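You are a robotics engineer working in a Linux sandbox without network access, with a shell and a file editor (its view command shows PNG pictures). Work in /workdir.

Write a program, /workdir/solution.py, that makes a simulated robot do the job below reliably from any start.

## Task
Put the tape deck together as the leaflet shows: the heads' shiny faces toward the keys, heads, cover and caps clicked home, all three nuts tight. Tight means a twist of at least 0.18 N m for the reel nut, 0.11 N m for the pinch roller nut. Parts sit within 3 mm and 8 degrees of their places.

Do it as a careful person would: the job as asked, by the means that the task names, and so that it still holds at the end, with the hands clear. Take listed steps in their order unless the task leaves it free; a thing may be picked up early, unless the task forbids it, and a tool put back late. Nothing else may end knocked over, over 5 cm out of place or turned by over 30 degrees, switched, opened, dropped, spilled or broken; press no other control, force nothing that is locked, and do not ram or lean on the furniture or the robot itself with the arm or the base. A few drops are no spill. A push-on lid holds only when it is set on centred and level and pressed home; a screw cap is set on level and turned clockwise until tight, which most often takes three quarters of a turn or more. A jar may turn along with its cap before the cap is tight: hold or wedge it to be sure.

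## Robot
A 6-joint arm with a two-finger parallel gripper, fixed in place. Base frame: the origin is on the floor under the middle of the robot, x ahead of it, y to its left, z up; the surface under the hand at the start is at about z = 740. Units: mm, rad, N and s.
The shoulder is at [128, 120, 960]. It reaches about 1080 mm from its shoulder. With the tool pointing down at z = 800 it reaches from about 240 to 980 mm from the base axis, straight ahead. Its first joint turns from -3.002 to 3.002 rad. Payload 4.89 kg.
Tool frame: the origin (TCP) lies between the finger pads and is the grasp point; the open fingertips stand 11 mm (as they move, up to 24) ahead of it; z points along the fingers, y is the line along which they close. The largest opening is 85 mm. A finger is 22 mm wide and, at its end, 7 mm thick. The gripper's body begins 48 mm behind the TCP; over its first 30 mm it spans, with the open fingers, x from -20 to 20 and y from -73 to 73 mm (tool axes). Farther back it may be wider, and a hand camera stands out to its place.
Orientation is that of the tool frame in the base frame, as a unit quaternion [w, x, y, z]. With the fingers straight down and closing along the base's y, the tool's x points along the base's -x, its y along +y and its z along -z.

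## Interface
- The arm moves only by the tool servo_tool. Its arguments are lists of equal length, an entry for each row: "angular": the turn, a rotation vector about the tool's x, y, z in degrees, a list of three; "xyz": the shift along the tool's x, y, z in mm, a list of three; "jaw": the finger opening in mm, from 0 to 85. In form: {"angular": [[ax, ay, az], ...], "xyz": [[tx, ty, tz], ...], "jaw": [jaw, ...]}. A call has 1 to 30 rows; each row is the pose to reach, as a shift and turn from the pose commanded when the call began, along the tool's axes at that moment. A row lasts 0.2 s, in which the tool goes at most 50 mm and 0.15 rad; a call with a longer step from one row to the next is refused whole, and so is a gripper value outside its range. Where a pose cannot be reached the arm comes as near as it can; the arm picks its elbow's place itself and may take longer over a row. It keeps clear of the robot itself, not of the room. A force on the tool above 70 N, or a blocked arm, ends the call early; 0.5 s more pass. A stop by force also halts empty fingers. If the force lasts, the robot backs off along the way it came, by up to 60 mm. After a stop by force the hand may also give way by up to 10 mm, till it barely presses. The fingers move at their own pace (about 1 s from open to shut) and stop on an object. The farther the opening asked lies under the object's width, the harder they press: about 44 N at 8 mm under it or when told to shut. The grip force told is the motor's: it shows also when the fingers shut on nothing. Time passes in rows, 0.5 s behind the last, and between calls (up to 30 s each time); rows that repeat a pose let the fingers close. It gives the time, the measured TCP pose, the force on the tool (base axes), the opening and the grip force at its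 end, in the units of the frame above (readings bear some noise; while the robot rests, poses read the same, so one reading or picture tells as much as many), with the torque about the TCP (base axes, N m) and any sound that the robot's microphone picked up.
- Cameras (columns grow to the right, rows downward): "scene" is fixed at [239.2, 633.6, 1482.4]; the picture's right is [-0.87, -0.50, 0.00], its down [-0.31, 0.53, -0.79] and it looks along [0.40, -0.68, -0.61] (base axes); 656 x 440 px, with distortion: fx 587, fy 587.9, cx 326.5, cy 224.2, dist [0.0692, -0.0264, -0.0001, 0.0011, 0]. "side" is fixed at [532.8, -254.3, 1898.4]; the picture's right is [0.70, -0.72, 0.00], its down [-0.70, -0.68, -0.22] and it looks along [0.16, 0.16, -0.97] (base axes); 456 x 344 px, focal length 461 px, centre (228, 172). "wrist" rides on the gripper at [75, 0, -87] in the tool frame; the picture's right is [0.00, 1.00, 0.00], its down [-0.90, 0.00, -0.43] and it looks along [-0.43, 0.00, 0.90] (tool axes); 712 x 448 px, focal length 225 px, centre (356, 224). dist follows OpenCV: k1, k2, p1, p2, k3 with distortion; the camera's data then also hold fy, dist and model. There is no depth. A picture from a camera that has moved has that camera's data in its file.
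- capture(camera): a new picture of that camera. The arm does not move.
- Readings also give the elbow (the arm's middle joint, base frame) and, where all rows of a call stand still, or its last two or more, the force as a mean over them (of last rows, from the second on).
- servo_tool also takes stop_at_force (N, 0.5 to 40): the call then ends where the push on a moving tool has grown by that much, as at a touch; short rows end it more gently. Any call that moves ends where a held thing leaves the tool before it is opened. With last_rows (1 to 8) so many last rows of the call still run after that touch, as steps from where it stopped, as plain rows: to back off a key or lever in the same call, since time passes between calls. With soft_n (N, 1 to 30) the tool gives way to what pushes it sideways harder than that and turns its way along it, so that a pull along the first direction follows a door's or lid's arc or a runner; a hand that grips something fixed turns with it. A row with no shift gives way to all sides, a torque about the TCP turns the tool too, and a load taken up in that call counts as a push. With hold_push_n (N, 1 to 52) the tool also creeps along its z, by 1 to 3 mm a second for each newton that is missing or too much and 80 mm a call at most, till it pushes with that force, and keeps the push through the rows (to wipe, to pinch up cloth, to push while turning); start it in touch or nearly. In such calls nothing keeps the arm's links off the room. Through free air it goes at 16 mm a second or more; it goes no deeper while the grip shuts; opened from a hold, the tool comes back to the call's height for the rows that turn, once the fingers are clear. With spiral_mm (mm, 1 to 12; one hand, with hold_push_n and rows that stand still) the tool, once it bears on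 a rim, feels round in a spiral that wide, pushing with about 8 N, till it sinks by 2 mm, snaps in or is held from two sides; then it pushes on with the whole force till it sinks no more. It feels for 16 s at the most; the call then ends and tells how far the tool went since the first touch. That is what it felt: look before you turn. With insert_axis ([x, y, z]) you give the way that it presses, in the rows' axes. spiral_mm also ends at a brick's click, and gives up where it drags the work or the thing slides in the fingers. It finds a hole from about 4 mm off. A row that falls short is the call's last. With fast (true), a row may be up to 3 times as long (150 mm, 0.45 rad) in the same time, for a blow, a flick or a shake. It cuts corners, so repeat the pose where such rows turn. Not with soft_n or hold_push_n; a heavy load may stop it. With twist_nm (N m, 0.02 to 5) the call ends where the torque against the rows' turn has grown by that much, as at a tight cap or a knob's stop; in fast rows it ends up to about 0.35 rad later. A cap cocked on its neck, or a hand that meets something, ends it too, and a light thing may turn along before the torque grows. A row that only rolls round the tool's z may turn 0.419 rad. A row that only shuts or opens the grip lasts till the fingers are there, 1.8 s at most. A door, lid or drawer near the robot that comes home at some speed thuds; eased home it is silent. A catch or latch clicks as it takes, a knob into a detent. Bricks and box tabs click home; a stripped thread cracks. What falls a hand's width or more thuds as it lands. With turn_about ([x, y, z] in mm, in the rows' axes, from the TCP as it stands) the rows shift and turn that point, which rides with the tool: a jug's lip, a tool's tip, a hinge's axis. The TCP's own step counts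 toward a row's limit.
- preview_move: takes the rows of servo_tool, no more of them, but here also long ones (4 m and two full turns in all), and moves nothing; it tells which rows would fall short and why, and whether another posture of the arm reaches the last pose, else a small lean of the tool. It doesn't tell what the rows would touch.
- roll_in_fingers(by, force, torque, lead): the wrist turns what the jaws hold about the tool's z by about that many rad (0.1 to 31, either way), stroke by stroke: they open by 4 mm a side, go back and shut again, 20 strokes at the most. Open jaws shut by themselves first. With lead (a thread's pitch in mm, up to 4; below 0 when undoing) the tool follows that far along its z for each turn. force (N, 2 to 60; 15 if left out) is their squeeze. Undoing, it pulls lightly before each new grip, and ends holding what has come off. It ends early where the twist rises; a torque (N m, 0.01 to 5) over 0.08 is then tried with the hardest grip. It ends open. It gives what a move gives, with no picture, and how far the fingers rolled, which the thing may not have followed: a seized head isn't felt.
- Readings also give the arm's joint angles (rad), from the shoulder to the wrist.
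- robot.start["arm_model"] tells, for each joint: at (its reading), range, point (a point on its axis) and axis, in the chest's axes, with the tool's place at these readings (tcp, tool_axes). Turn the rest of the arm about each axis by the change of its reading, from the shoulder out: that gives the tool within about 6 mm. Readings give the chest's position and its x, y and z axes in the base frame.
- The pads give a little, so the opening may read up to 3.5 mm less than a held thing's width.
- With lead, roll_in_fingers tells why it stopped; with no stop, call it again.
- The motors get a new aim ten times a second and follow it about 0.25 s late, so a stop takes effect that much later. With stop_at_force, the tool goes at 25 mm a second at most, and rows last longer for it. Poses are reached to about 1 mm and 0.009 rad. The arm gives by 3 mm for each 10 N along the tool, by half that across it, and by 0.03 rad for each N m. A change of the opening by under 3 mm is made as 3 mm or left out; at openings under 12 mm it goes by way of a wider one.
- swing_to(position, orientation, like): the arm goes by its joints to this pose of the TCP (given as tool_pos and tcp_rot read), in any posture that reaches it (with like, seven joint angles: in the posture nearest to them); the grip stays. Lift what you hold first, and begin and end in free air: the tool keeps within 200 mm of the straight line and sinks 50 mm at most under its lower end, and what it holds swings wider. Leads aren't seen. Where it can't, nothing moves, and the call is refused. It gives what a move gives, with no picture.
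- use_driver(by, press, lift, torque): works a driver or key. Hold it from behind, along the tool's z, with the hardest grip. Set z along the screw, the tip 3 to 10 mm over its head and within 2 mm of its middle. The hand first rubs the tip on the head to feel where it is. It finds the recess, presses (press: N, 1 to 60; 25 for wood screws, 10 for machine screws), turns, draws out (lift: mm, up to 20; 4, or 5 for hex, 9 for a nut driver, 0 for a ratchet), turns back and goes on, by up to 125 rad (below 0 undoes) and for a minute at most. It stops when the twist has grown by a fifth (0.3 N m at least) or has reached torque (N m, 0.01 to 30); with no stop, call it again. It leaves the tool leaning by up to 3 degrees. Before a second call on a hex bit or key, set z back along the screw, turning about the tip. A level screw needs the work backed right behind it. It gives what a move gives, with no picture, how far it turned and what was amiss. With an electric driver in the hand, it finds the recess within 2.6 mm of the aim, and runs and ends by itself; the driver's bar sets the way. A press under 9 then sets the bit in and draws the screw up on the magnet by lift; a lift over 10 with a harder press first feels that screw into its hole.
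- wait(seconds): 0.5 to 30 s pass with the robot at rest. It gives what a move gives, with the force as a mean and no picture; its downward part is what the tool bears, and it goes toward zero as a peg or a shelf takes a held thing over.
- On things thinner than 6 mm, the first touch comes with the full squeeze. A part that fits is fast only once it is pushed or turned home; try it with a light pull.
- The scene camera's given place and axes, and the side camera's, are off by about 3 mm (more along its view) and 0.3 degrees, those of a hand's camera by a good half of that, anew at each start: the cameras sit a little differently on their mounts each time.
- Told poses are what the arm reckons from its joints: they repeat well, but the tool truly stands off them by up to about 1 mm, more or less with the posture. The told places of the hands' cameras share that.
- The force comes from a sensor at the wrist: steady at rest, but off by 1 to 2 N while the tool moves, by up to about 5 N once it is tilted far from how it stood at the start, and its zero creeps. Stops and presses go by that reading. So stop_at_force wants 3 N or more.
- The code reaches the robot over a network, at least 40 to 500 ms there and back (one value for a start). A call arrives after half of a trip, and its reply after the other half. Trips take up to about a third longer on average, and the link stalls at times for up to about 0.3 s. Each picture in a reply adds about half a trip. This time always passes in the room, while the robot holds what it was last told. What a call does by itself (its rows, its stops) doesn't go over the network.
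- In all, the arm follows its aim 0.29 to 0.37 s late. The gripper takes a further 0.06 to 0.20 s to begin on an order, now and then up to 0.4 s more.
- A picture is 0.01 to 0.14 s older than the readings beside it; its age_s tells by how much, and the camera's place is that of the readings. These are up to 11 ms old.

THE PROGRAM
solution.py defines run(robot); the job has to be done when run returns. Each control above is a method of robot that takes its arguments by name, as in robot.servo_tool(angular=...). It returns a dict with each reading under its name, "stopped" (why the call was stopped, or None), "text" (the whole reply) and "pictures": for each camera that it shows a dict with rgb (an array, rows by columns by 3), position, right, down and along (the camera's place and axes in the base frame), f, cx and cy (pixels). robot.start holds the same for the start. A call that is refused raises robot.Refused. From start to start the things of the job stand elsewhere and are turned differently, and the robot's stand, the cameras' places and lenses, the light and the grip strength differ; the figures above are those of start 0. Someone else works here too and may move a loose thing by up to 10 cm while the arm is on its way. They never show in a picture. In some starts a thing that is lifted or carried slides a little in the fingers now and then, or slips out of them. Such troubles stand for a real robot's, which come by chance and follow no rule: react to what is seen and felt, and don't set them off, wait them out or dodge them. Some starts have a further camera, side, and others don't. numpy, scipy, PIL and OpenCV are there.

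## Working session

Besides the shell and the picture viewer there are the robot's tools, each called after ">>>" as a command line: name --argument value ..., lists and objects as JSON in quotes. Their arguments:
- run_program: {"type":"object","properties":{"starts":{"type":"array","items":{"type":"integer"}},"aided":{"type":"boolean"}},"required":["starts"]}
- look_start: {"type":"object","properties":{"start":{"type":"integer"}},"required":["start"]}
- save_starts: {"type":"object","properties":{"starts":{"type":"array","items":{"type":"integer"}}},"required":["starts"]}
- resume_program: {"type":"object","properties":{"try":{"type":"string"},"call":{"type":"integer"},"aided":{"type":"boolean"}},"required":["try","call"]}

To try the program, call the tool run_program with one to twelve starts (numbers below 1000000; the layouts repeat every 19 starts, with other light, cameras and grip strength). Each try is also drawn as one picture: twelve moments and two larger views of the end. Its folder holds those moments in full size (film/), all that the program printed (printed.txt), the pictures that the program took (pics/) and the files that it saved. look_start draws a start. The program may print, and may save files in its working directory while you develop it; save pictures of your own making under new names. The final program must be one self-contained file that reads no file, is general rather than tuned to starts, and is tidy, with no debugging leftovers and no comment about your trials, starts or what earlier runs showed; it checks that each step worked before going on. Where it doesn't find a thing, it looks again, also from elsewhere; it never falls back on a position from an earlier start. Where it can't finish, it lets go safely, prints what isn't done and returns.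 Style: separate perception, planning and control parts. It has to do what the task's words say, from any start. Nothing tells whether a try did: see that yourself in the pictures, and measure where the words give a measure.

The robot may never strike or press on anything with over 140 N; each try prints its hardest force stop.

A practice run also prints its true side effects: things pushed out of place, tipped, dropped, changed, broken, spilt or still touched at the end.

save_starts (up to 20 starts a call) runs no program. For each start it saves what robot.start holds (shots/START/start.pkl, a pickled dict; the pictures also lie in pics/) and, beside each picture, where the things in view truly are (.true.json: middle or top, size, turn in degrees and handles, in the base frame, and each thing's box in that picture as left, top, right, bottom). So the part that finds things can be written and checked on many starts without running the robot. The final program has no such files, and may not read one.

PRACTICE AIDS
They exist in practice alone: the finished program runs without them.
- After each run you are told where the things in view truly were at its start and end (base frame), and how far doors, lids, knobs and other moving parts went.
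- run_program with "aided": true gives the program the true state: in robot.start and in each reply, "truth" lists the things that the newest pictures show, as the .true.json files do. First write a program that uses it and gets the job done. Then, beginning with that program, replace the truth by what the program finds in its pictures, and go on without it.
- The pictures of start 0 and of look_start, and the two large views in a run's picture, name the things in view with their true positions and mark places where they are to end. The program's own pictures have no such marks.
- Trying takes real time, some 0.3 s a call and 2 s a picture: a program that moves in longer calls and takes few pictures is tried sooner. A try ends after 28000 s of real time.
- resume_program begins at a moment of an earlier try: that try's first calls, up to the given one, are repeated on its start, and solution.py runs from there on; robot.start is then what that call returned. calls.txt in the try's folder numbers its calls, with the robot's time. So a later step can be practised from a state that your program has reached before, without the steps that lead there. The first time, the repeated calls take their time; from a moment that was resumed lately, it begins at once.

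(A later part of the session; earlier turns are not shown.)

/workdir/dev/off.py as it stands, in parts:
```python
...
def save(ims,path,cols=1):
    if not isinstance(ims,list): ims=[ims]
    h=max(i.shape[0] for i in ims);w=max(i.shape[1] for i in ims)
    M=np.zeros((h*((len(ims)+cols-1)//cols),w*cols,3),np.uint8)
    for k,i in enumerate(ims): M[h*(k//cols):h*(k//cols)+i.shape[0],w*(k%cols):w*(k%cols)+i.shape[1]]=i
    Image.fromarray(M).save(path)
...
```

```bash
cd /workdir; tail -150 runs/025_start1001/calls.txt | cut -c1-200
```

```text
722 2019.4 s servo_tool
723 2028.3 s roll_in_fingers
724 2033.7 s servo_tool
725 2042.5 s roll_in_fingers
726 2047.9 s servo_tool
727 2056.9 s roll_in_fingers
728 2062.3 s servo_tool
729 2071.4 s roll_in_fingers
730 2076.8 s servo_tool
731 2085.8 s roll_in_fingers
732 2091.2 s servo_tool
733 2100.1 s roll_in_fingers
734 2105.5 s servo_tool
735 2114.4 s roll_in_fingers
736 2119.7 s servo_tool
737 2128.6 s roll_in_fingers
738 2133.9 s servo_tool
739 2143.1 s roll_in_fingers
740 2148.5 s servo_tool
741 2157.7 s roll_in_fingers
742 2163.1 s servo_tool
743 2172.3 s roll_in_fingers
744 2177.6 s servo_tool
745 2186.6 s roll_in_fingers
746 2191.9 s servo_tool
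747 2200.9 s roll_in_fingers
748 2206.2 s servo_tool
749 2215.1 s roll_in_fingers
750 2220.4 s servo_tool
751 2229.3 s roll_in_fingers
752 2234.7 s servo_tool
753 2243.8 s roll_in_fingers
754 2245.4 s servo_tool
755 2245.8 s capture
756 2247.9 s servo_tool
757 2250.2 s servo_tool
758 2250.6 s capture
759 2252.4 s servo_tool
760 2252.7 s capture
761 2254.5 s servo_tool
762 2254.8 s capture
763 2257.8 s servo_tool
764 2262.9 s servo_tool
765 2265.1 s servo_tool
766 2266.3 s servo_tool
767 2275.5 s roll_in_fingers
768 2281.0 s servo_tool
769 2289.9 s roll_in_fingers
770 2295.4 s servo_tool
771 2304.6 s roll_in_fingers
772 2309.9 s servo_tool
773 2319.1 s roll_in_fingers
774 2324.5 s servo_tool
775 2333.7 s roll_in_fingers
776 2339.1 s servo_tool
777 2347.9 s roll_in_fingers
778 2353.2 s servo_tool
779 2362.1 s roll_in_fingers
780 2367.6 s servo_tool
781 2376.5 s roll_in_fingers
782 2382.0 s servo_tool
783 2390.9 s roll_in_fingers
784 2396.3 s servo_tool
785 2405.2 s roll_in_fingers
786 2410.6 s servo_tool
787 2419.4 s roll_in_fingers
788 2424.8 s servo_tool
789 2433.6 s roll_in_fingers
790 2439.0 s servo_tool
791 2448.1 s roll_in_fingers
792 2453.5 s servo_tool
793 2462.4 s roll_in_fingers
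794 2467.7 s servo_tool
795 2476.6 s roll_in_fingers
796 2481.9 s servo_tool
797 2490.8 s roll_in_fingers
798 2496.1 s servo_tool
799 2505.0 s roll_in_fingers
800 2510.4 s servo_tool
801 2519.3 s roll_in_fingers
802 2524.7 s servo_tool
803 2533.6 s roll_in_fingers
804 2539.0 s servo_tool
805 2548.2 s roll_in_fingers
806 2553.8 s servo_tool
807 2562.7 s roll_in_fingers
808 2564.3 s servo_tool
809 2564.7 s capture
810 2566.9 s servo_tool
811 2568.2 s servo_tool
812 2568.6 s capture
813 2570.5 s servo_tool
814 2570.8 s capture
815 2572.6 s servo_tool
816 2572.9 s capture
817 2576.0 s servo_tool
818 2581.2 s servo_tool
819 2583.4 s servo_tool
820 2584.6 s servo_tool
821 2593.4 s roll_in_fingers
822 2598.8 s servo_tool
823 2607.7 s roll_in_fingers
824 2613.2 s servo_tool
825 2622.4 s roll_in_fingers
826 2627.8 s servo_tool
827 2636.7 s roll_in_fingers
828 2642.1 s servo_tool
829 2651.0 s roll_in_fingers
830 2656.3 s servo_tool
831 2665.2 s roll_in_fingers
832 2670.5 s servo_tool
833 2679.7 s roll_in_fingers
834 2685.1 s servo_tool
835 2694.0 s roll_in_fingers
836 2699.3 s servo_tool
837 2708.2 s roll_in_fingers
838 2713.7 s servo_tool
839 2722.9 s roll_in_fingers
840 2728.3 s servo_tool
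841 2737.5 s roll_in_fingers
842 2742.9 s servo_tool
843 2751.8 s roll_in_fingers
844 2757.2 s servo_tool
845 2766.3 s roll_in_fingers
846 2771.8 s servo_tool
847 2780.9 s roll_in_fingers
848 2786.4 s servo_tool
849 2795.5 s roll_in_fingers
850 2800.9 s servo_tool
851 2809.8 s roll_in_fingers
852 2815.2 s servo_tool
853 2824.1 s roll_in_fingers
854 2829.5 s servo_tool
855 2838.4 s roll_in_fingers
856 2843.8 s servo_tool
857 2852.7 s roll_in_fingers
858 2858.1 s servo_tool
859 2866.9 s roll_in_fingers
860 2872.3 s servo_tool
861 2881.2 s roll_in_fingers
862 2882.9 s servo_tool
863 2883.2 s capture
864 2885.3 s servo_tool
865 2886.8 s servo_tool
866 2887.2 s capture
867 2888.9 s servo_tool
868 2889.3 s capture
869 2891.1 s servo_tool
870 2891.4 s capture
871 2894.0 s servo_tool
```

```bash
cd /workdir; cat src/e1_arm.py; cat src/e2_scout.py; ls runs/025_start1001/pics | tail -30; ls runs/025_start1001/film
```

```text
# =====================================================================================
# Control
# =====================================================================================

MOST_ROWS = 30


class Arm:
    """The robot's calls, in terms of tool poses in the base frame."""

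    def __init__(self, robot):
        self.robot = robot
        self.mount = np.eye(4)
        self.sounds = []
        self.note(robot.start)
        self.opening = float(np.clip(self.gap, 0, WIDEST))

    def note(self, reply):
        w, x, y, z = reply["tcp_rot"]
        self.tool = pose(reply["tool_pos"], Rotation.from_quat([x, y, z, w]).as_matrix())
        self.gap, self.stopped = reply["finger_gap"], reply.get("stopped")
        if reply.get("heard"):
            self.sounds.append(str(reply["heard"]))

    def send(self, poses, **options):
        steps = [inverse(self.tool) @ tool for tool in poses]
        self.note(self.robot.servo_tool(
            angular=[np.degrees(twist_between(np.eye(4), step)).tolist() for step in steps],
            xyz=[step[:3, 3].tolist() for step in steps], jaw=[self.opening] * len(steps), **options))

    def follow(self, corners, step=45.0, **options):
        """Go through the corner poses; tells whether the last one was reached."""
        rows, last = [], self.tool
        for corner in corners:
            if not np.allclose(corner, last, atol=1e-3):
                rows += ([last] if rows else []) + stretch(last, corner, step)
                last = corner
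        rows = rows or [last]
        for first in range(0, len(rows), MOST_ROWS):
            self.send(rows[first:first + MOST_ROWS], **options)
            if self.stopped:
                return False
        if not options and 2.5 < self.distance_to(last) < 10:
            self.send(stretch(self.tool, last))
        return self.distance_to(last) < 4

    def distance_to(self, tool):
        return np.linalg.norm(self.tool[:3, 3] - tool[:3, 3])

    def travel(self, space, tool, opening):
        """Go to a pose by a clear way, with empty fingers at a new opening; tells whether it was reached."""
        if abs(opening - self.opening) > 1:
            openings, start = np.linspace(self.gap, opening, 4), self.tool
            while min(space.hand_gap(start, width) for width in openings) < 5 and start[2, 3] < self.tool[2, 3] + 100:
                start = raised(start, 10)
            if start is not self.tool:
                self.follow([start])
            self.set_fingers(opening)
        corners = space.route(self.tool, tool, self.gap)
        return corners is not None and self.follow(corners)

    def carry(self, space, tool, load):
        """The same with a load, which stays low for as long as it can."""
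        for first in (space.low_way(self.tool, tool, self.gap, load), []):
            corners = space.route(first[-1] if first else self.tool, tool, self.gap, load)
            if corners is not None:
                return self.follow(first + corners, step=32)
        return False

    def set_fingers(self, opening):
        self.opening = float(np.clip(opening, 0, WIDEST))
        self.send([self.tool])

    def push(self, force, rows=None, **options):
        """Bear straight down with a force, whichever way the hand leans; on the spot, or along the rows."""
        self.send(rows or [self.tool] * 8, hold_push_n=force, insert_axis=(-self.tool[2, :3]).tolist(), **options)

    def roll(self, degrees, torque, lead):
        """Grip, turn and let go; tells whether the torque was reached."""
        self.note(self.robot.roll_in_fingers(by=math.radians(degrees), force=20, torque=torque, lead=lead))
        return "torque asked" in (self.stopped or "")

    def room_pictures(self):
        """New pictures from the cameras that do not ride on the hand."""
        names = [name for name in self.robot.start["pictures"] if name != "wrist"]
        return [Picture(self.robot.capture(camera=name)["pictures"][name]) for name in names]

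    def look(self):
        data = self.robot.capture(camera="wrist")["pictures"]["wrist"]
        hand = hand_shape(round(float(np.clip(self.gap, 0, WIDEST))))
        return Picture(data, self.mount, [solid.at(self.tool) for solid in hand.solids])


SEARCH_RADIUS = 170.0
LARGEST_SPOT = 110.0   # the radius from which a spot is something other than parts


class Scout:
    """Moves the hand camera about and keeps the bench up to date."""

    def __init__(self, arm):
        self.arm = arm
        self.bench = Bench(Site(spot_deck([Picture(arm.robot.start["pictures"]["scene"])])))

    @property
    def site(self):
        return self.bench.site

    def look(self, at=None):
        """A picture in which all known parts but `at` count as being in the way."""
        picture = self.arm.look()
        picture.blockers += [self.site.case] + [solid for part in self.bench.parts(at) for solid in part.solids]
        return picture

    def shoot(self, views, at=None):
        pictures = []
        for view in views:
            if self.arm.travel(self.bench.space(), view, WIDEST):
                pictures.append(self.look(at))
        return pictures

    def close_ups(self, middle, radius, at=None):
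        return self.shoot(close_views(self.bench.space(), self.site, middle, radius, self.arm.tool), at)

    def set_up(self):
        """Find the deck, learn how the hand camera sits, and find the parts."""
        pictures = self.find_deck()
        overview = self.shoot(table_views(self.bench.space(), self.site.deck))
        self.calibrate(pictures + overview)
        self.examine(find_spots(overview, self.site))

    def find_deck(self):
        for _ in range(3):
            pictures = self.shoot(deck_views(self.bench.space(), self.site.deck))
            if len(pictures) > 2 and self.calibrate(pictures) > 0.5:
                return pictures
            self.bench.site = Site(spot_deck(pictures + self.arm.room_pictures()))
        raise Trouble("the deck was not found")

    def calibrate(self, pictures):
        """Set the site and the camera's mount from the pictures; tells how well the deck fits them."""
        deck, self.arm.mount = calibrate(pictures, self.site.deck)
        fit = edge_fit(pictures, DECK, deck)
        self.bench.site = Site(deck, white_of(pictures[:4], deck))
        for picture in pictures:
            picture.blockers[-1] = self.site.case
            picture.tidy()
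        return fit

    def examine(self, spots, sought=None):
        """Look closely at the spots, the nearest first. Those that hold no part stay as clutter.

        If one kind is sought, it is tried in all kinds of poses, and finding it ends the work.
        """
        bench, known = self.bench, len(self.bench.of_kind(sought))
        bench.clutter = [old for old in bench.clutter if not any(old.meets(spot) for spot in spots)] + spots
        waiting = [spot for spot in spots if spot.radius < LARGEST_SPOT]
        while waiting and not (sought and self.has_found(sought, known)):
            spot = min(waiting, key=lambda spot: np.linalg.norm(spot.middle - self.arm.tool[:3, 3]))
            waiting.remove(spot)
            if any(covered(spot.cells, part, 8).mean() > 0.8 for part in bench.parts()):
                bench.clutter.remove(spot)
                continue
            pictures = self.close_ups(spot.middle, spot.radius)
            if len(pictures) < 2:
                continue
            parts = recognise(pictures, self.site, spot, [kind for kind in KINDS for _ in range(bench.wanted(kind))])
            for part in parts:
                bench.add(part)
            is_explained = bool(parts) or (sought and self.try_hard(pictures, sought, spot.middle))
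            if is_explained or not find_spots(pictures, self.site, spot.middle, spot.radius + 4):
                bench.clutter.remove(spot)
        if not bench.missing():
            bench.clutter = [spot for spot in bench.clutter if spot.radius > 80]

    def has_found(self, kind, known):
        return len(self.bench.of_kind(kind)) > known or kind not in self.bench.missing()

    def try_hard(self, pictures, kind, middle):
        """Try a kind of part at a place however it may be tilted; tells whether it is plainly there."""
        part = right_way_round(pictures, self.site, locate(pictures, self.site, kind, middle, is_thorough=True))
        is_there = part.is_plain and not any(overlap(part, other) for other in self.bench.mounted.values())
        if is_there:
            self.bench.add(part)
        return is_there

    def search_round(self, kind, place):
        """Look for a part round a place: for spots on plain ground, then for its shape on any ground."""
        known, middle = len(self.bench.of_kind(kind)), self.site.grounded(place[None])[0]
        overview = self.shoot(views_round(self.bench.space(), middle))
        self.examine(find_spots(overview, self.site, middle, SEARCH_RADIUS), kind)
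        if not self.has_found(kind, known):
            for likely in likely_places(overview, self.site, kind, middle, SEARCH_RADIUS):
                pictures = self.close_ups(likely, kind.radius)
                if len(pictures) > 1 and self.try_hard(pictures, kind, likely) and self.has_found(kind, known):
                    break

    def search_table(self, kind, height, yaw):
        overview = self.shoot(table_views(self.bench.space(), self.site.deck, height, yaw))
        self.examine(find_spots(overview, self.site), kind)

    def search(self, kind, near=None):
        """Look for a part: round `near`, all over the table, on the deck, and on the table from another side."""
        known = len(self.bench.of_kind(kind))
        for sweep, *where in ((self.search_round, near), (self.search_table, 290, 0),
                              (self.search_round, self.site.deck[:3, 3]), (self.search_table, 220, 50)):
            if where[0] is not None:
                sweep(kind, *where)
                if self.has_found(kind, known):
                    return
        raise Trouble(f"the {kind.name} was not found")

    def look_again(self, part):
        """Find out anew how a part lies that was set down or disturbed."""
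        pictures = self.close_ups(part.position, part.kind.radius, part)
        self.bench.forget(part)
        seen = locate(pictures, self.site, part.kind, part.position) if len(pictures) > 1 else None
        if seen is not None and seen.is_sure:
            self.bench.add(right_way_round(pictures, self.site, seen, part.frame))
        else:
            self.search(part.kind, part.position)

    def is_still_there(self, part):
        picture = self.look(part)
        seen = refitted([picture], self.site, part.kind, part.frame)
        aside = cross(seen.position - part.position, unit(part.position - picture.eye))
        return (seen.is_sure or seen.edges > 0.34) and np.linalg.norm(aside) < 3

    def held(self, part, hold):
        """The tool's pose in the frame of the part that it carries, after a look at the fingers."""
        tool, picture = self.arm.tool, self.look(part)
        seen = in_fingers(picture, self.site, part.kind, tool, tool @ inverse(hold))
        picture.blockers += seen.solids
        error = moved(deck_in_view(picture, self.site) @ inverse(self.site.deck), seen.position) - seen.position
        expected = tool @ inverse(hold)
        has_swung = angle_between(seen.frame[:3, 2], expected[:3, 2]) > 5
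        frame = placed(seen.frame if has_swung else expected, seen.position - error)
        return inverse(frame) @ tool if seen.edges > 0.3 else hold

    def seated(self, seat, is_doubtful=False):
        """The part that sits on the seat, or None; if it isn't plainly home, it is viewed from more sides."""
        frame, part = self.site.deck @ seat.frame, self.bench.mounted.get(seat)
        seen = on_seat([self.look(part)], self.site, seat)
        if is_doubtful or not (seen.is_sure and abs(seen.position[2] - frame[2, 3]) < 1.5):
            pictures = self.close_ups(frame[:3, 3], seat.kind.radius, part)
            seen = on_seat(pictures, self.site, seat) if pictures else seen
            if is_doubtful and seen.is_sure and seat.kind.telltale is not None:
                twins = [judged(pictures, self.site, seat.kind, seen.frame @ turn(axis, 180)) for axis in (X, Y)]
                seen.frame = best_of([seen] + twins).frame
        return seen if seen.is_sure else None
755_wrist.json
755_wrist.png
758_wrist.json
758_wrist.png
764_wrist.json
764_wrist.png
818_wrist.json
818_wrist.png
821_wrist.json
821_wrist.png
823_wrist.json
823_wrist.png
825_wrist.json
825_wrist.png
875_wrist.json
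875_wrist.png
878_wrist.json
878_wrist.png
880_wrist.json
880_wrist.png
882_wrist.json
882_wrist.png
931_wrist.json
931_wrist.png
934_wrist.json
934_wrist.png
936_wrist.json
936_wrist.png
938_wrist.json
938_wrist.png
00_0s.png
01_57s.png
02_145s.png
03_253s.png
04_411s.png
05_639s.png
06_1044s.png
07_1293s.png
08_1590s.png
09_1971s.png
10_2434s.png
11_2894s.png
```

View /workdir/runs/025_start1001/film.png

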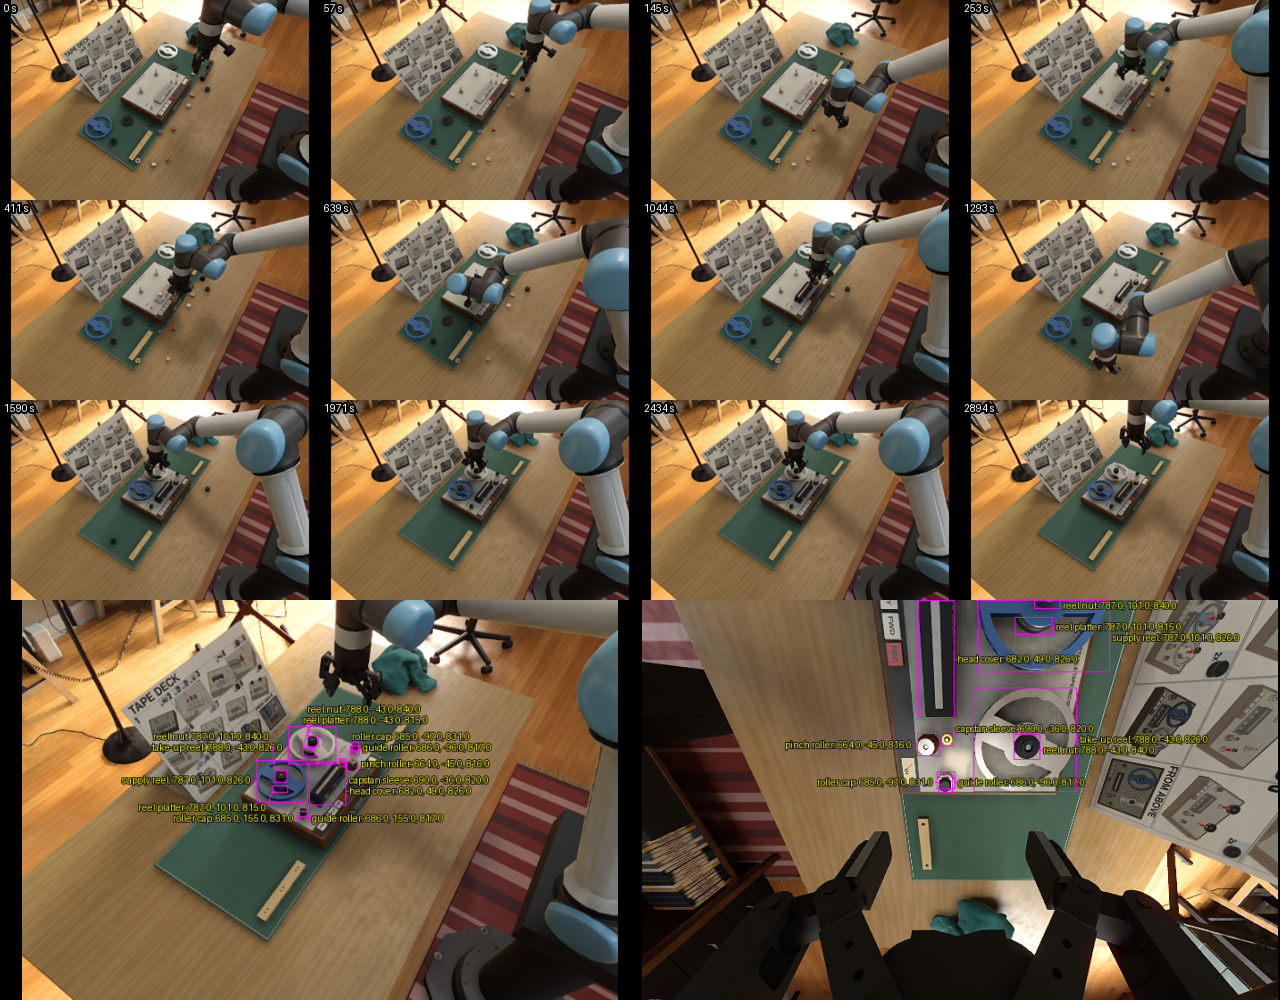

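```bash
cd /workdir; sed -n 640,722p runs/025_start1001/calls.txt | awk '{printf "%s %s %s | ", $1,$2,$4} END{print ""}'; grep -n "reel nut" -A12 src/b2_parts.py | head -80; ls runs/025_start1001/pics | grep png | tail -40 | tr '\n' ' '
```

```text
640 1736.6 roll_in_fingers | 641 1742.1 servo_tool | 642 1751.2 roll_in_fingers | 643 1756.6 servo_tool | 644 1765.8 roll_in_fingers | 645 1771.1 servo_tool | 646 1780.0 roll_in_fingers | 647 1785.5 servo_tool | 648 1794.7 roll_in_fingers | 649 1800.1 servo_tool | 650 1809.0 roll_in_fingers | 651 1814.3 servo_tool | 652 1829.7 roll_in_fingers | 653 1831.3 servo_tool | 654 1831.6 capture | 655 1833.9 servo_tool | 656 1840.0 servo_tool | 657 1840.3 capture | 658 1843.1 servo_tool | 659 1844.7 servo_tool | 660 1846.4 servo_tool | 661 1849.2 servo_tool | 662 1851.6 servo_tool | 663 1857.0 servo_tool | 664 1857.4 capture | 665 1859.2 servo_tool | 666 1859.5 capture | 667 1862.5 servo_tool | 668 1862.8 capture | 669 1864.6 servo_tool | 670 1865.1 capture | 671 1867.8 servo_tool | 672 1868.2 capture | 673 1871.0 servo_tool | 674 1871.4 capture | 675 1873.1 servo_tool | 676 1873.5 capture | 677 1877.4 servo_tool | 678 1879.8 servo_tool | 679 1880.1 capture | 680 1882.8 servo_tool | 681 1884.6 servo_tool | 682 1886.2 servo_tool | 683 1888.3 servo_tool | 684 1888.6 capture | 685 1890.1 servo_tool | 686 1894.2 servo_tool | 687 1895.5 servo_tool | 688 1897.1 servo_tool | 689 1899.1 servo_tool | 690 1900.7 servo_tool | 691 1901.0 capture | 692 1902.9 servo_tool | 693 1903.3 capture | 694 1905.2 servo_tool | 695 1905.5 capture | 696 1908.2 servo_tool | 697 1914.3 servo_tool | 698 1914.7 capture | 699 1917.3 servo_tool | 700 1919.1 servo_tool | 701 1920.8 servo_tool | 702 1927.8 servo_tool | 703 1932.0 servo_tool | 704 1932.4 capture | 705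 1934.0 servo_tool | 706 1937.8 servo_tool | 707 1939.3 servo_tool | 708 1940.9 servo_tool | 709 1942.3 servo_tool | 710 1944.2 servo_tool | 711 1946.5 servo_tool | 712 1947.7 servo_tool | 713 1956.6 roll_in_fingers | 714 1962.0 servo_tool | 715 1970.8 roll_in_fingers | 716 1976.3 servo_tool | 717 1985.2 roll_in_fingers | 718 1990.6 servo_tool | 719 1999.8 roll_in_fingers | 720 2005.2 servo_tool | 721 2014.1 roll_in_fingers | 722 2019.4 servo_tool | 
147:REEL_NUT = nut("reel nut", BLACK, 28, 17, 4.2, count=2)
148-KINDS = [ERASE_HEAD, RECORD_HEAD, PLAYBACK_HEAD, COVER, SLEEVE, PINCH_ROLLER, PINCH_NUT, GUIDE_ROLLER,
149-         CAP, PLATTER, SUPPLY_REEL, TAKE_UP_REEL, REEL_NUT]
150-
151-
152-@dataclass(eq=False)
153-class Seat:
154-    """Where a part belongs, in the deck's frame, and how it is made fast."""
155-    kind: Kind
156-    frame: np.ndarray
157-    travel: float        # how far it slides on its post or into its holes
158-    clicks: bool = False
159-    twist: float = 0.0   # N m, for a nut
627_wrist.png 632_wrist.png 635_wrist.png 640_wrist.png 647_wrist.png 649_wrist.png 651_wrist.png 654_wrist.png 659_wrist.png 665_wrist.png 669_wrist.png 674_wrist.png 713_wrist.png 716_wrist.png 723_wrist.png 725_wrist.png 727_wrist.png 730_wrist.png 732_wrist.png 734_wrist.png 736_wrist.png 739_wrist.png 744_wrist.png 751_wrist.png 753_wrist.png 755_wrist.png 758_wrist.png 764_wrist.png 818_wrist.png 821_wrist.png 823_wrist.png 825_wrist.png 875_wrist.png 878_wrist.png 880_wrist.png 882_wrist.png 931_wrist.png 934_wrist.png 936_wrist.png 938_wrist.png 
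```

```bash
cd /workdir; cat src/c3_parts.py
```

```text
def step_up(values, middle, width):
    return 1 / (1 + np.exp(np.clip((middle - values) / width, -30, 30)))


def colour_maps(picture, site):
    """For each colour, how far each pixel speaks for (1) or against (-1) a part of that colour."""
    stands_out = np.nan_to_num(picture.foreground_of(site), nan=0.6)
    logs = np.log(cv2.GaussianBlur(picture.rgb.astype(np.float32), (0, 0), 0.6) / site.white + 0.05)
    warm, yellow, bright = logs[..., 0] - logs[..., 1], logs[..., 1] - logs[..., 2], logs.mean(2)
    plain = step_up(-np.abs(warm), -0.28, 0.05) * step_up(-np.abs(yellow), -0.34, 0.06)
    grey = plain * step_up(bright, -1.25, 0.15)
    likeness = {BLACK: step_up(-bright, 0.6, 0.12) * np.maximum(plain, step_up(-bright, 1.9, 0.15)),
                GREY: grey, SHINY: grey,
                RED: step_up(warm, 0.45, 0.07),
                BLUE: step_up(-warm - yellow, 0.4, 0.08),
                BRASS: step_up(yellow - 0.7 * np.abs(warm), 0.35, 0.08)}
    return np.array([2 * likeness[colour] * stands_out - 1 for colour in sorted(likeness)], np.float32)


def evidence(picture, site):
    """The picture's edge maps and colour maps in one stack."""
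    if picture.evidence is None:
        picture.evidence = np.r_[picture.edge_maps - np.float32(0.2), colour_maps(picture, site)]
    return picture.evidence


def sample_evidence(picture, shape, rotations, centres):
    """The model's samples that the picture shows, for many poses: pose index, pixel, map and weight."""
    eyes = np.einsum("oji,oj->oi", rotations, picture.eye - centres)

    def turned(index, vectors):
        return np.einsum("pij,pj->pi", rotations[index], vectors)

    edge_pose, index = shape.edges_seen(eyes)
    edge_points = centres[edge_pose] + turned(edge_pose, shape.edges[index, :3])
    along = picture.project(edge_points + turned(edge_pose, shape.edges[index, 3:6])) - picture.project(edge_points)
    directions = np.round(np.arctan2(along[:, 1], along[:, 0]) * DIRECTIONS / np.pi) % DIRECTIONS
    lengths = np.linalg.norm(shape.edges[index, 3:6], axis=1)

    face_pose, index = shape.faces_seen(eyes)
    faces = shape.faces[index]
    face_points, normals = centres[face_pose] + turned(face_pose, faces[:, :3]), turned(face_pose, faces[:, 3:6])
    areas = faces[:, 6] * (normals * unit(picture.eye - face_points)).sum(1)
    areas[np.isin(faces[:, 7], (SHINY, BRASS)) & (normals[:, 2] < 0.7)] *= 0.1   # metal mirrors the ground

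    points = np.r_[edge_points, face_points]
    seen = picture.sees(points)
    return (np.r_[edge_pose, face_pose][seen], picture.project(points[seen]),
            np.r_[directions, DIRECTIONS - 1 + faces[:, 7]][seen].astype(int), np.r_[lengths, areas / 6][seen])


def support(pictures, site, shape, rotations, positions):
    """How well the pictures bear out the model at positions (turns, places, 3) near each other."""
    centres, scores = positions.mean(1), np.zeros(positions.shape[:2])
    for picture in pictures:
        maps = evidence(picture, site)
        strides = np.array([1, maps.shape[2]])
        owners, pixels, layers, weights = sample_evidence(picture, shape, rotations, centres)
        starts = np.round(pixels).astype(int) @ strides + layers * maps[0].size
        shifts = np.round(picture.project(positions) - picture.project(centres)[:, None]).astype(int) @ strides
        for place, column in enumerate(shifts.T):
            values = maps.take(starts + column[owners], mode="clip")
            scores[:, place] += np.bincount(owners, weights * values, len(centres))
    return scores / len(pictures)


def turns_with(kind, ups):
    """Orientations, all round the upright, in which one of the directions `ups` points up."""
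    frames = []
    for up in ups:
        span = 360 if abs(up[2]) < 1 else max(kind.period, 1)
        frames += [turn(Z, yaw) @ aligning(up, Z) for yaw in np.arange(0, span, min(20, 300 / kind.radius))]
    return frames


def resting_turns(kind, site, middle, is_thorough):
    """Orientations in which the part can lie there, and for each whether it leans on something."""
    level, leaning = turns_with(kind, kind.rests), []
    slopes = (14, 27, 40) if kind.radius < 25 else (5, 10, 20)
    for direction in range(0, 360, 45 if is_thorough else 90):
        downhill = (site.deck @ turn(Z, direction))[:3, 0]
        heights = site.bearing(middle + np.linspace(-1, 1, 9)[:, None] * (kind.radius + 4) * downhill)
        if is_thorough or (np.diff(heights) < 0).any():
            leaning += [turn(cross(Z, downhill), slope) @ frame for slope in slopes for frame in level]
    return np.array(level + leaning)[:, :3, :3], np.arange(len(level) + len(leaning)) >= len(level)


def settled(kind, site, rotations, places):
    """Positions (turns, places, 3) at which the part, so turned, touches what is under it."""
    points = np.einsum("oij,pj->opi", rotations, kind.points)
    lowest = np.argsort(points[..., 2], 1)[:, :len(kind.points) // 2:max(1, len(kind.points) // 100)]
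    points = np.take_along_axis(points, lowest[..., None], 1)
    positions = np.tile(places, (len(rotations), 1, 1))
    for i, place in enumerate(places):
        positions[:, i, 2] = (site.bearing(points + place) - points[..., 2]).max(1)
    return positions


@dataclass(eq=False)
class Part:
    """A part at a pose, and how well the pictures bear it out."""
    kind: Kind
    frame: np.ndarray
    score: float = 0.0    # for weighing sightings against each other
    edges: float = 0.0    # the share of its edges that were found
    colour: float = 0.0   # from -1 to 1
    leans: bool = False   # on a step or on another thing
    clarity: float = 0.0  # the score for its size; about 1 for a part in plain view

    @property
    def position(self):
        return self.frame[:3, 3]

    @property
    def solids(self):
        return [solid.at(self.frame) for solid in self.kind.rough.solids]

    @property
    def is_sure(self):
        return self.edges > 0.28 and self.edges + 0.4 * self.colour > 0.33

    @property
    def is_plain(self):
        """Sure enough even where no spot has pointed to it."""
        return self.edges > 0.36 and self.clarity > 0.48


def votes(pictures, site, shape, frame):
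    """Summed evidence and weight of the model's edge samples, then of its face samples, per picture."""
    sums = np.zeros(4)
    for picture in pictures:
        _, pixels, layers, weights = sample_evidence(picture, shape, frame[None, :3, :3], frame[None, :3, 3])
        columns, rows = np.round(pixels).astype(int).T
        values, is_face = weights * evidence(picture, site)[layers, rows, columns], layers >= DIRECTIONS
        sums += [values[~is_face].sum(), weights[~is_face].sum(), values[is_face].sum(), weights[is_face].sum()]
    return sums / len(pictures)


def judged(pictures, site, kind, frame, leans=False):
    _, edge_length, colour, area = votes(pictures, site, kind.shape, frame)
    edges = edge_fit(pictures, kind.shape, frame)
    score = colour + 1.5 * edge_length * (edges - 0.2)
    if kind.telltale is not None:
        score += votes(pictures, site, kind.telltale, frame) @ [4, -1.1, 6, 3.6]
    return Part(kind, frame, score * (0.94 if leans else 1), edges, colour / (area + 1e-6), leans,
                score / (area + edge_length / 2 + 1e-6))


def refitted(pictures, site, kind, frame, leans=False):
    """The part with its pose moved onto the edges near it; unless it leans, it keeps its tilt and height."""
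    stiffness = (1, 1, 3, 300, 300, 100) if leans else (1, 1, 1e5, 1e7, 1e7, 100)
    frame = fitted(pictures, kind.shape, frame, (4, 3, 2, 2, 1.5), stiffness)
    return judged(pictures, site, kind, frame, leans)


def best_of(parts):
    return max(parts, key=lambda part: part.score, default=None)


def locate(pictures, site, kind, middle, is_thorough=False):
    """The best pose for a part of this kind that lies about `middle`."""
    if kind.holder is not None and np.linalg.norm((moved(inverse(site.deck), middle) - kind.holder[:3, 3])[:2]) < 25:
        kept = refitted(pictures, site, kind, site.deck @ kind.holder)
        if kept.edges > 0.47:
            return kept
    rotations, leans = resting_turns(kind, site, middle, is_thorough)
    offsets = offsets_around(max(6 + 4 * is_thorough, 0.33 * kind.radius), 2.0 if kind.radius < 25 else 3.0)
    positions = settled(kind, site, rotations, middle + offsets)
    scores = support(pictures, site, kind.rough, rotations, positions)
    places, scores = scores.argmax(1), scores.max(1)
    parts = []
    for group in (np.nonzero(~leans)[0], np.nonzero(leans)[0]):
        for i in group[np.argsort(-scores[group])[:6]]:
            if scores[i] >= min(0.6 * scores.max(), scores.max()) or not (parts or leans[i]):
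                parts.append(refitted(pictures, site, kind, pose(positions[i, places[i]], rotations[i]), leans[i]))
    return best_of(parts)


def likely_places(pictures, site, kind, middle, radius, count=4):
    """Where the pictures look most like a part of this kind, for ground too motley to show spots."""
    rotations, ticks, peaks = np.array(turns_with(kind, kind.rests))[:, :3, :3], np.arange(-10.5, 12, 3), []
    for tile in site.grounded(middle + offsets_around(radius, 24.0)):
        seeing = [picture for picture in pictures if picture.sees(tile[None] + 30 * Z).all()]
        if len(seeing) > 1:
            positions = settled(kind, site, rotations, tile + grid(ticks, ticks).reshape(-1, 3))
            scores = support(seeing, site, kind.rough, rotations, positions) * (1 - 0.7 / len(seeing))
            peaks.append((scores.max(), positions.reshape(-1, 3)[scores.argmax()]))
    places = []
    for _, place in sorted(peaks, key=lambda peak: -peak[0]):
        if all(np.linalg.norm(place - other) > 1.5 * kind.radius for other in places):
            places.append(place)
    return places[:count]


def right_way_round(pictures, site, part, expected=None):
    """The best of the poses that look much like the part's; in doubt, the one that was expected."""
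    parts = [part]
    for twin in part.kind.twins:
        frame = part.frame @ twin
        if not part.leans:
            frame = placed(frame, settled(part.kind, site, frame[None, :3, :3], frame[None, :3, 3])[0, 0])
        parts.append(refitted(pictures, site, part.kind, frame, part.leans))
    if expected is not None:
        for other in parts:
            other.score *= 1.1 if angle_between(other.frame[:3, 2], expected[:3, 2]) < 50 else 1
    return best_of(parts)


def densest(cells, radius):
    """The middle of the disc that covers the most cells, and those cells."""
    few = cells[::1 + len(cells) // 500]
    middle = few[(np.linalg.norm(few[:, None, :2] - few[:, :2], axis=2) < radius).sum(1).argmax()]
    for _ in range(3):
        inside = cells[np.linalg.norm(cells[:, :2] - middle[:2], axis=1) < radius + 3]
        middle = inside.mean(0)
    return middle, inside


def may_be(pictures, site, kind, cells):
    """Whether a patch is large enough for the kind and shows enough of its colour."""
    layer = DIRECTIONS - 1 + kind.colour
    shares = [(sample(evidence(picture, site)[layer], picture.project(cells)[None]) > -0.3).mean()
              for picture in pictures]
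    return len(cells) * SPOT_CELL ** 2 > 0.45 * kind.smallest_footprint and max(shares) > 0.12


def recognise(pictures, site, spot, kinds):
    """The parts, of the kinds listed, that make up a spot."""
    reach = spot.radius + 6
    cells = [patch.cells for patch in find_spots(pictures, site, spot.middle, spot.radius + 30)
             if np.linalg.norm(patch.cells[:, :2] - spot.middle[:2], axis=1).min() < reach]
    cells, kinds, found = np.concatenate(cells or [spot.cells]), list(kinds), []
    while len(cells) * SPOT_CELL ** 2 > SMALLEST_SPOT:
        trials = []
        for kind in sorted(set(kinds), key=KINDS.index):
            middle, inside = densest(cells, kind.radius)
            if may_be(pictures, site, kind, inside):
                trials.append(locate(pictures, site, kind, middle))
            if kind.radius > 50 and abs(kind.radius - spot.radius) < 15 and not found:
                trials.append(locate(pictures, site, kind, spot.middle))   # large things fool the ground's colour
        best = best_of([part for part in trials if part.is_sure and part.clarity > 0.33
                        and not any(overlap(part, other) for other in found)])
        if best is None:
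            middle, _ = densest(cells, 12)
            cells = cells[np.linalg.norm(cells[:, :2] - middle[:2], axis=1) > (25 if len(cells) < 300 else np.inf)]
            continue
        found.append(right_way_round(pictures, site, best))
        kinds.remove(best.kind)
        cells = cells[~covered(cells, found[-1], 7)]
    return found


def covered(points, part, margin):
    """Which points lie within `margin` of the part's outline as seen from above."""
    outline = cv2.convexHull(moved(part.frame, part.kind.points)[:, :2].astype(np.float32))
    return np.array([cv2.pointPolygonTest(outline, (float(x), float(y)), True) > -margin for x, y, _ in points])


def overlap(part, other):
    points = moved(part.frame, part.kind.points)
    return min(solid.distance(np.r_[points, [part.position]]).min() for solid in other.solids) < -3


def in_fingers(picture, site, kind, tool, expected):
    """The held part as the picture shows it. It may have slid, mostly downward, and swung about the closing line."""
    across = tool[:3, 1]
    level = unit(cross(across, Z))
    axes = pose(rotation=np.array([level, across, cross(level, across)]).T)
    swings, slides = np.arange(-30, 31, 5), grid(np.arange(-4, 4.1, 1.0), np.arange(-9, 6.1, 1.0)).reshape(-1, 3)
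    pivot = placed(tool, moved(tool, [0, 0, 20]))
    frames = np.array([pivot @ turn(Y, swing) @ inverse(pivot) @ expected for swing in swings])
    positions = frames[:, None, :3, 3] + slides[:, :2] @ axes[:3, [0, 2]].T
    scores = support([picture], site, kind.shape, frames[:, :3, :3], positions)
    scores -= 0.01 * np.abs(scores).max() * (np.abs(swings[:, None]) / 4 + np.abs(slides[:, :2]) @ [3, 1])
    swing, slide = np.unravel_index(scores.argmax(), scores.shape)
    unswung = len(swings) // 2
    parts = []
    for doubt, frame in ((0, expected), (0.04, placed(expected, positions[unswung, scores[unswung].argmax()])),
                         (0.12, placed(frames[swing], positions[swing, slide]))):
        frame = fitted([picture], kind.shape, frame, (4, 3, 2, 2, 1.5), (25, 5, 2, 1e6, 1e4, 1e6), axes, True)
        parts.append(judged([picture], site, kind, frame))
        parts[-1].score = parts[-1].edges - doubt
    return best_of(parts)


def deck_in_view(picture, site):
    """The deck's pose as one picture shows it, which takes in the arm's error in this very posture."""
    return fitted([picture], DECK, site.deck, (3, 2, 1.5, 1.5), (30, 30, 1e6, 1e12, 1e12, 1e6), is_anchored=True)


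def on_seat(pictures, site, seat):
    """The seat's part, at whatever height on its post or in its holes the pictures show it.

    The deck is too motley a background for a colour to count against a part.
    """
    parts = []
    for rise in np.arange(0, seat.travel + 2, 2.0):
        frame = fitted(pictures, seat.kind.shape, raised(site.deck @ seat.frame, rise), (2.5, 2, 1.5),
                       (60, 60, 1, 1e7, 1e7, 1e4), is_anchored=True)
        parts.append(judged(pictures, site, seat.kind, frame))
    best = max(parts, key=lambda part: part.edges + 0.2 * part.colour)
    if len(pictures) > 1:
        foot = shift(z=-9)
        cocked = max((refitted(pictures, site, seat.kind, best.frame @ foot @ turn(axis, tilt) @ inverse(foot), True)
                      for axis, tilt in ((X, 0), (X, -9), (X, 9), (Y, -9), (Y, 9))), key=lambda part: part.edges)
        best = cocked if cocked.edges > max(best.edges + 0.08, 0.4) else best
    best.colour = max(best.colour, 0)
    return best
```

```bash
cd /workdir; cat > /tmp/m.py <<'E'
from PIL import Image, ImageDraw
import sys
d='runs/025_start1001/pics/'
names=[716,723,725,727,730,732,734,736,739,744,751,753,755,758,764,818,821,823,825,875]
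W,H=356,224
S=Image.new('RGB',(W*4,H*5))
for i,n in enumerate(names):
    im=Image.open(f'{d}{n}_wrist.png').convert('RGB').crop((178,100,534,324))
    ImageDraw.Draw(im).text((3,3),str(n),fill=(255,255,0))
    S.paste(im,(i%4*W,i//4*H))
S.save('/tmp/a.png')
E
python3 /tmp/m.py; sed -n 95,185p src/b2_parts.py
```

```text
        return shape

    twins = tuple(pose(rotation=matrix) for matrix in Rotation.create_group("O").as_matrix())
    pinches = [Pinch(18, 18), Pinch(16, 18, X, Z, (0, 3, 0)), Pinch(26, 12, Z, X, (0, 0, -4), 2.0)]
    return Kind(name, colour, draw, pinches, [X, -X, Y, -Y, -Z, Z], [X, -X, -Y, -Z], period=360, twins=twins,
                telltale=Shape(pins, 1.5, hidden=[box((-8, 8), (-8, 9), (-9, 9))]))


def draw_cover(step):
    solids = [box((-47, 47), (-16, 16), (0.5, 12.5), BLACK)]
    for side in (-1, 1):
        solids += [box((side * 47, side * 59), (-16, 16), (-12.5, 12.5), BLACK),
                   cylinder(2.5, (-20.5, -12.5), side * 53, colour=BLACK)]
    stripe = box((-50.5, 50.5), (-4, 4), (12.5, 12.7), SHINY)
    return Shape(solids, step, hidden=[stripe]).rectangle((-50.5, 50.5), (-4, 4), 12.7)


def reel(name, colour):
    def draw(step):
        rim = [box((54, 63), (-10.5, 10.5), (-6, 6), colour).at(turn(Z, angle)) for angle in range(0, 360, 20)]
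        shape = Shape([], step, hidden=[cylinder(26.8, (-6, 6), colour=colour),
                                        box((-16, 16), (-54, 54), (-5.9, 5.9), colour), *rim])
        for side in (-1, 1):
            z = side * 6.1
            shape.circle(63.3, z, normal=side * Z).circle(4.3, z, normal=side * Z)
            for middle in (0, 180):
                shape.circle(54, z, normal=side * Z, arc=(middle - 72, middle + 72))
                shape.circle(27, z, normal=side * Z, arc=(middle - 53, middle + 53))
            for x in (-16, 16):
                shape.line((x, 22, z), (x, 51, z), side * Z).line((x, -22, z), (x, -51, z), side * Z)
        return shape

    pinches = [Pinch(54, 12, across=turn(Z, angle)[:3, 0]) for angle in (0, -18, 18)]
    return Kind(name, colour, draw, pinches, [Z], [Z], period=180)


ERASE_HEAD, RECORD_HEAD = head("erase head", GREY), head("record head", RED)
PLAYBACK_HEAD = head("playback head", BLUE)
COVER = Kind("head cover", BLACK, draw_cover,
             [Pinch(32, 12, Y, Z, (x, 0, 6.5), abs(x) / 66) for x in (0, -22, 22, -44, 44)]
             + [Pinch(12, 14, Z, Y, (x, y, 6.5), 0.4) for x in (-24, 24) for y in (-9, 9)],
             rests=[Z, turn(X, -29)[:3, 2], X, Y, -Z], stands=[X, Y, -Z], period=180,
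             twins=tuple(turn(X, angle) for angle in (90, 180, 270)), holder=shift(290, -100, 22.8))
SLEEVE = roller("capstan sleeve", BRASS, 14, 20, 3.1)
PINCH_ROLLER = roller("pinch roller", RED, 28, 13, 3.5, hub=6.5)
PINCH_NUT = nut("pinch roller nut", SHINY, 21, 13.5, 3.15)
GUIDE_ROLLER = roller("guide roller", SHINY, 24, 14, 3.6, count=2)
CAP = Kind("roller cap", BLACK, draw_cap, [Pinch(18, 10, middle=(0, 0, -1))], [Z, X, -Z], [Z, X],
           count=2, twins=(turn(X, 180),),
           telltale=Shape([], 1.5, hidden=[cylinder(8.8, (-6, 4))]).circle(3.2, -6, normal=-Z))
PLATTER = roller("reel platter", BLACK, 54, 10, 4.4, count=2)
SUPPLY_REEL, TAKE_UP_REEL = reel("supply reel", BLUE), reel("take-up reel", GREY)
REEL_NUT = nut("reel nut", BLACK, 28, 17, 4.2, count=2)
KINDS = [ERASE_HEAD, RECORD_HEAD, PLAYBACK_HEAD, COVER, SLEEVE, PINCH_ROLLER, PINCH_NUT, GUIDE_ROLLER,
         CAP, PLATTER, SUPPLY_REEL, TAKE_UP_REEL, REEL_NUT]


@dataclass(eq=False)
class Seat:
    """Where a part belongs, in the deck's frame, and how it is made fast."""
    kind: Kind
    frame: np.ndarray
    travel: float        # how far it slides on its post or into its holes
    clicks: bool = False
    twist: float = 0.0   # N m, for a nut

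    @property
    def name(self):
        side = "" if self.kind.count == 1 else "left " if self.frame[0, 3] < 0 else "right "
        return side + self.kind.name


def on_post(kind, post, rise=0.0, **fastening):
    """The seat of a part that lies `rise` above the collar of a post."""
    bottom = COLLAR_TOP + rise
    return Seat(kind, shift(post.x, post.y, bottom - kind.rough.corners[:, 2].min()), post.top - bottom, **fastening)


# The leaflet's steps. The nuts get a good deal more than the least twist asked for.
STEPS = [
    [Seat(kind, shift(x, HEAD_ROW, 78), 8, clicks=True)
     for kind, x in ((ERASE_HEAD, -48), (RECORD_HEAD, -20), (PLAYBACK_HEAD, 8))],
    [Seat(COVER, shift(-20, HEAD_ROW, 81.5), 8, clicks=True)],
    [on_post(SLEEVE, CAPSTAN), on_post(PINCH_ROLLER, PINCH_POST)],
    [on_post(PINCH_NUT, PINCH_POST, 13, twist=0.16)],
    [on_post(GUIDE_ROLLER, post) for post in GUIDE_POSTS],
    [on_post(CAP, post, 14, clicks=True) for post in GUIDE_POSTS],
    [on_post(PLATTER, post) for post in SPINDLES],
    [on_post(kind, post, 10) for kind, post in zip((SUPPLY_REEL, TAKE_UP_REEL), SPINDLES)],
    [on_post(REEL_NUT, post, 22, twist=0.26) for post in SPINDLES],
]
```

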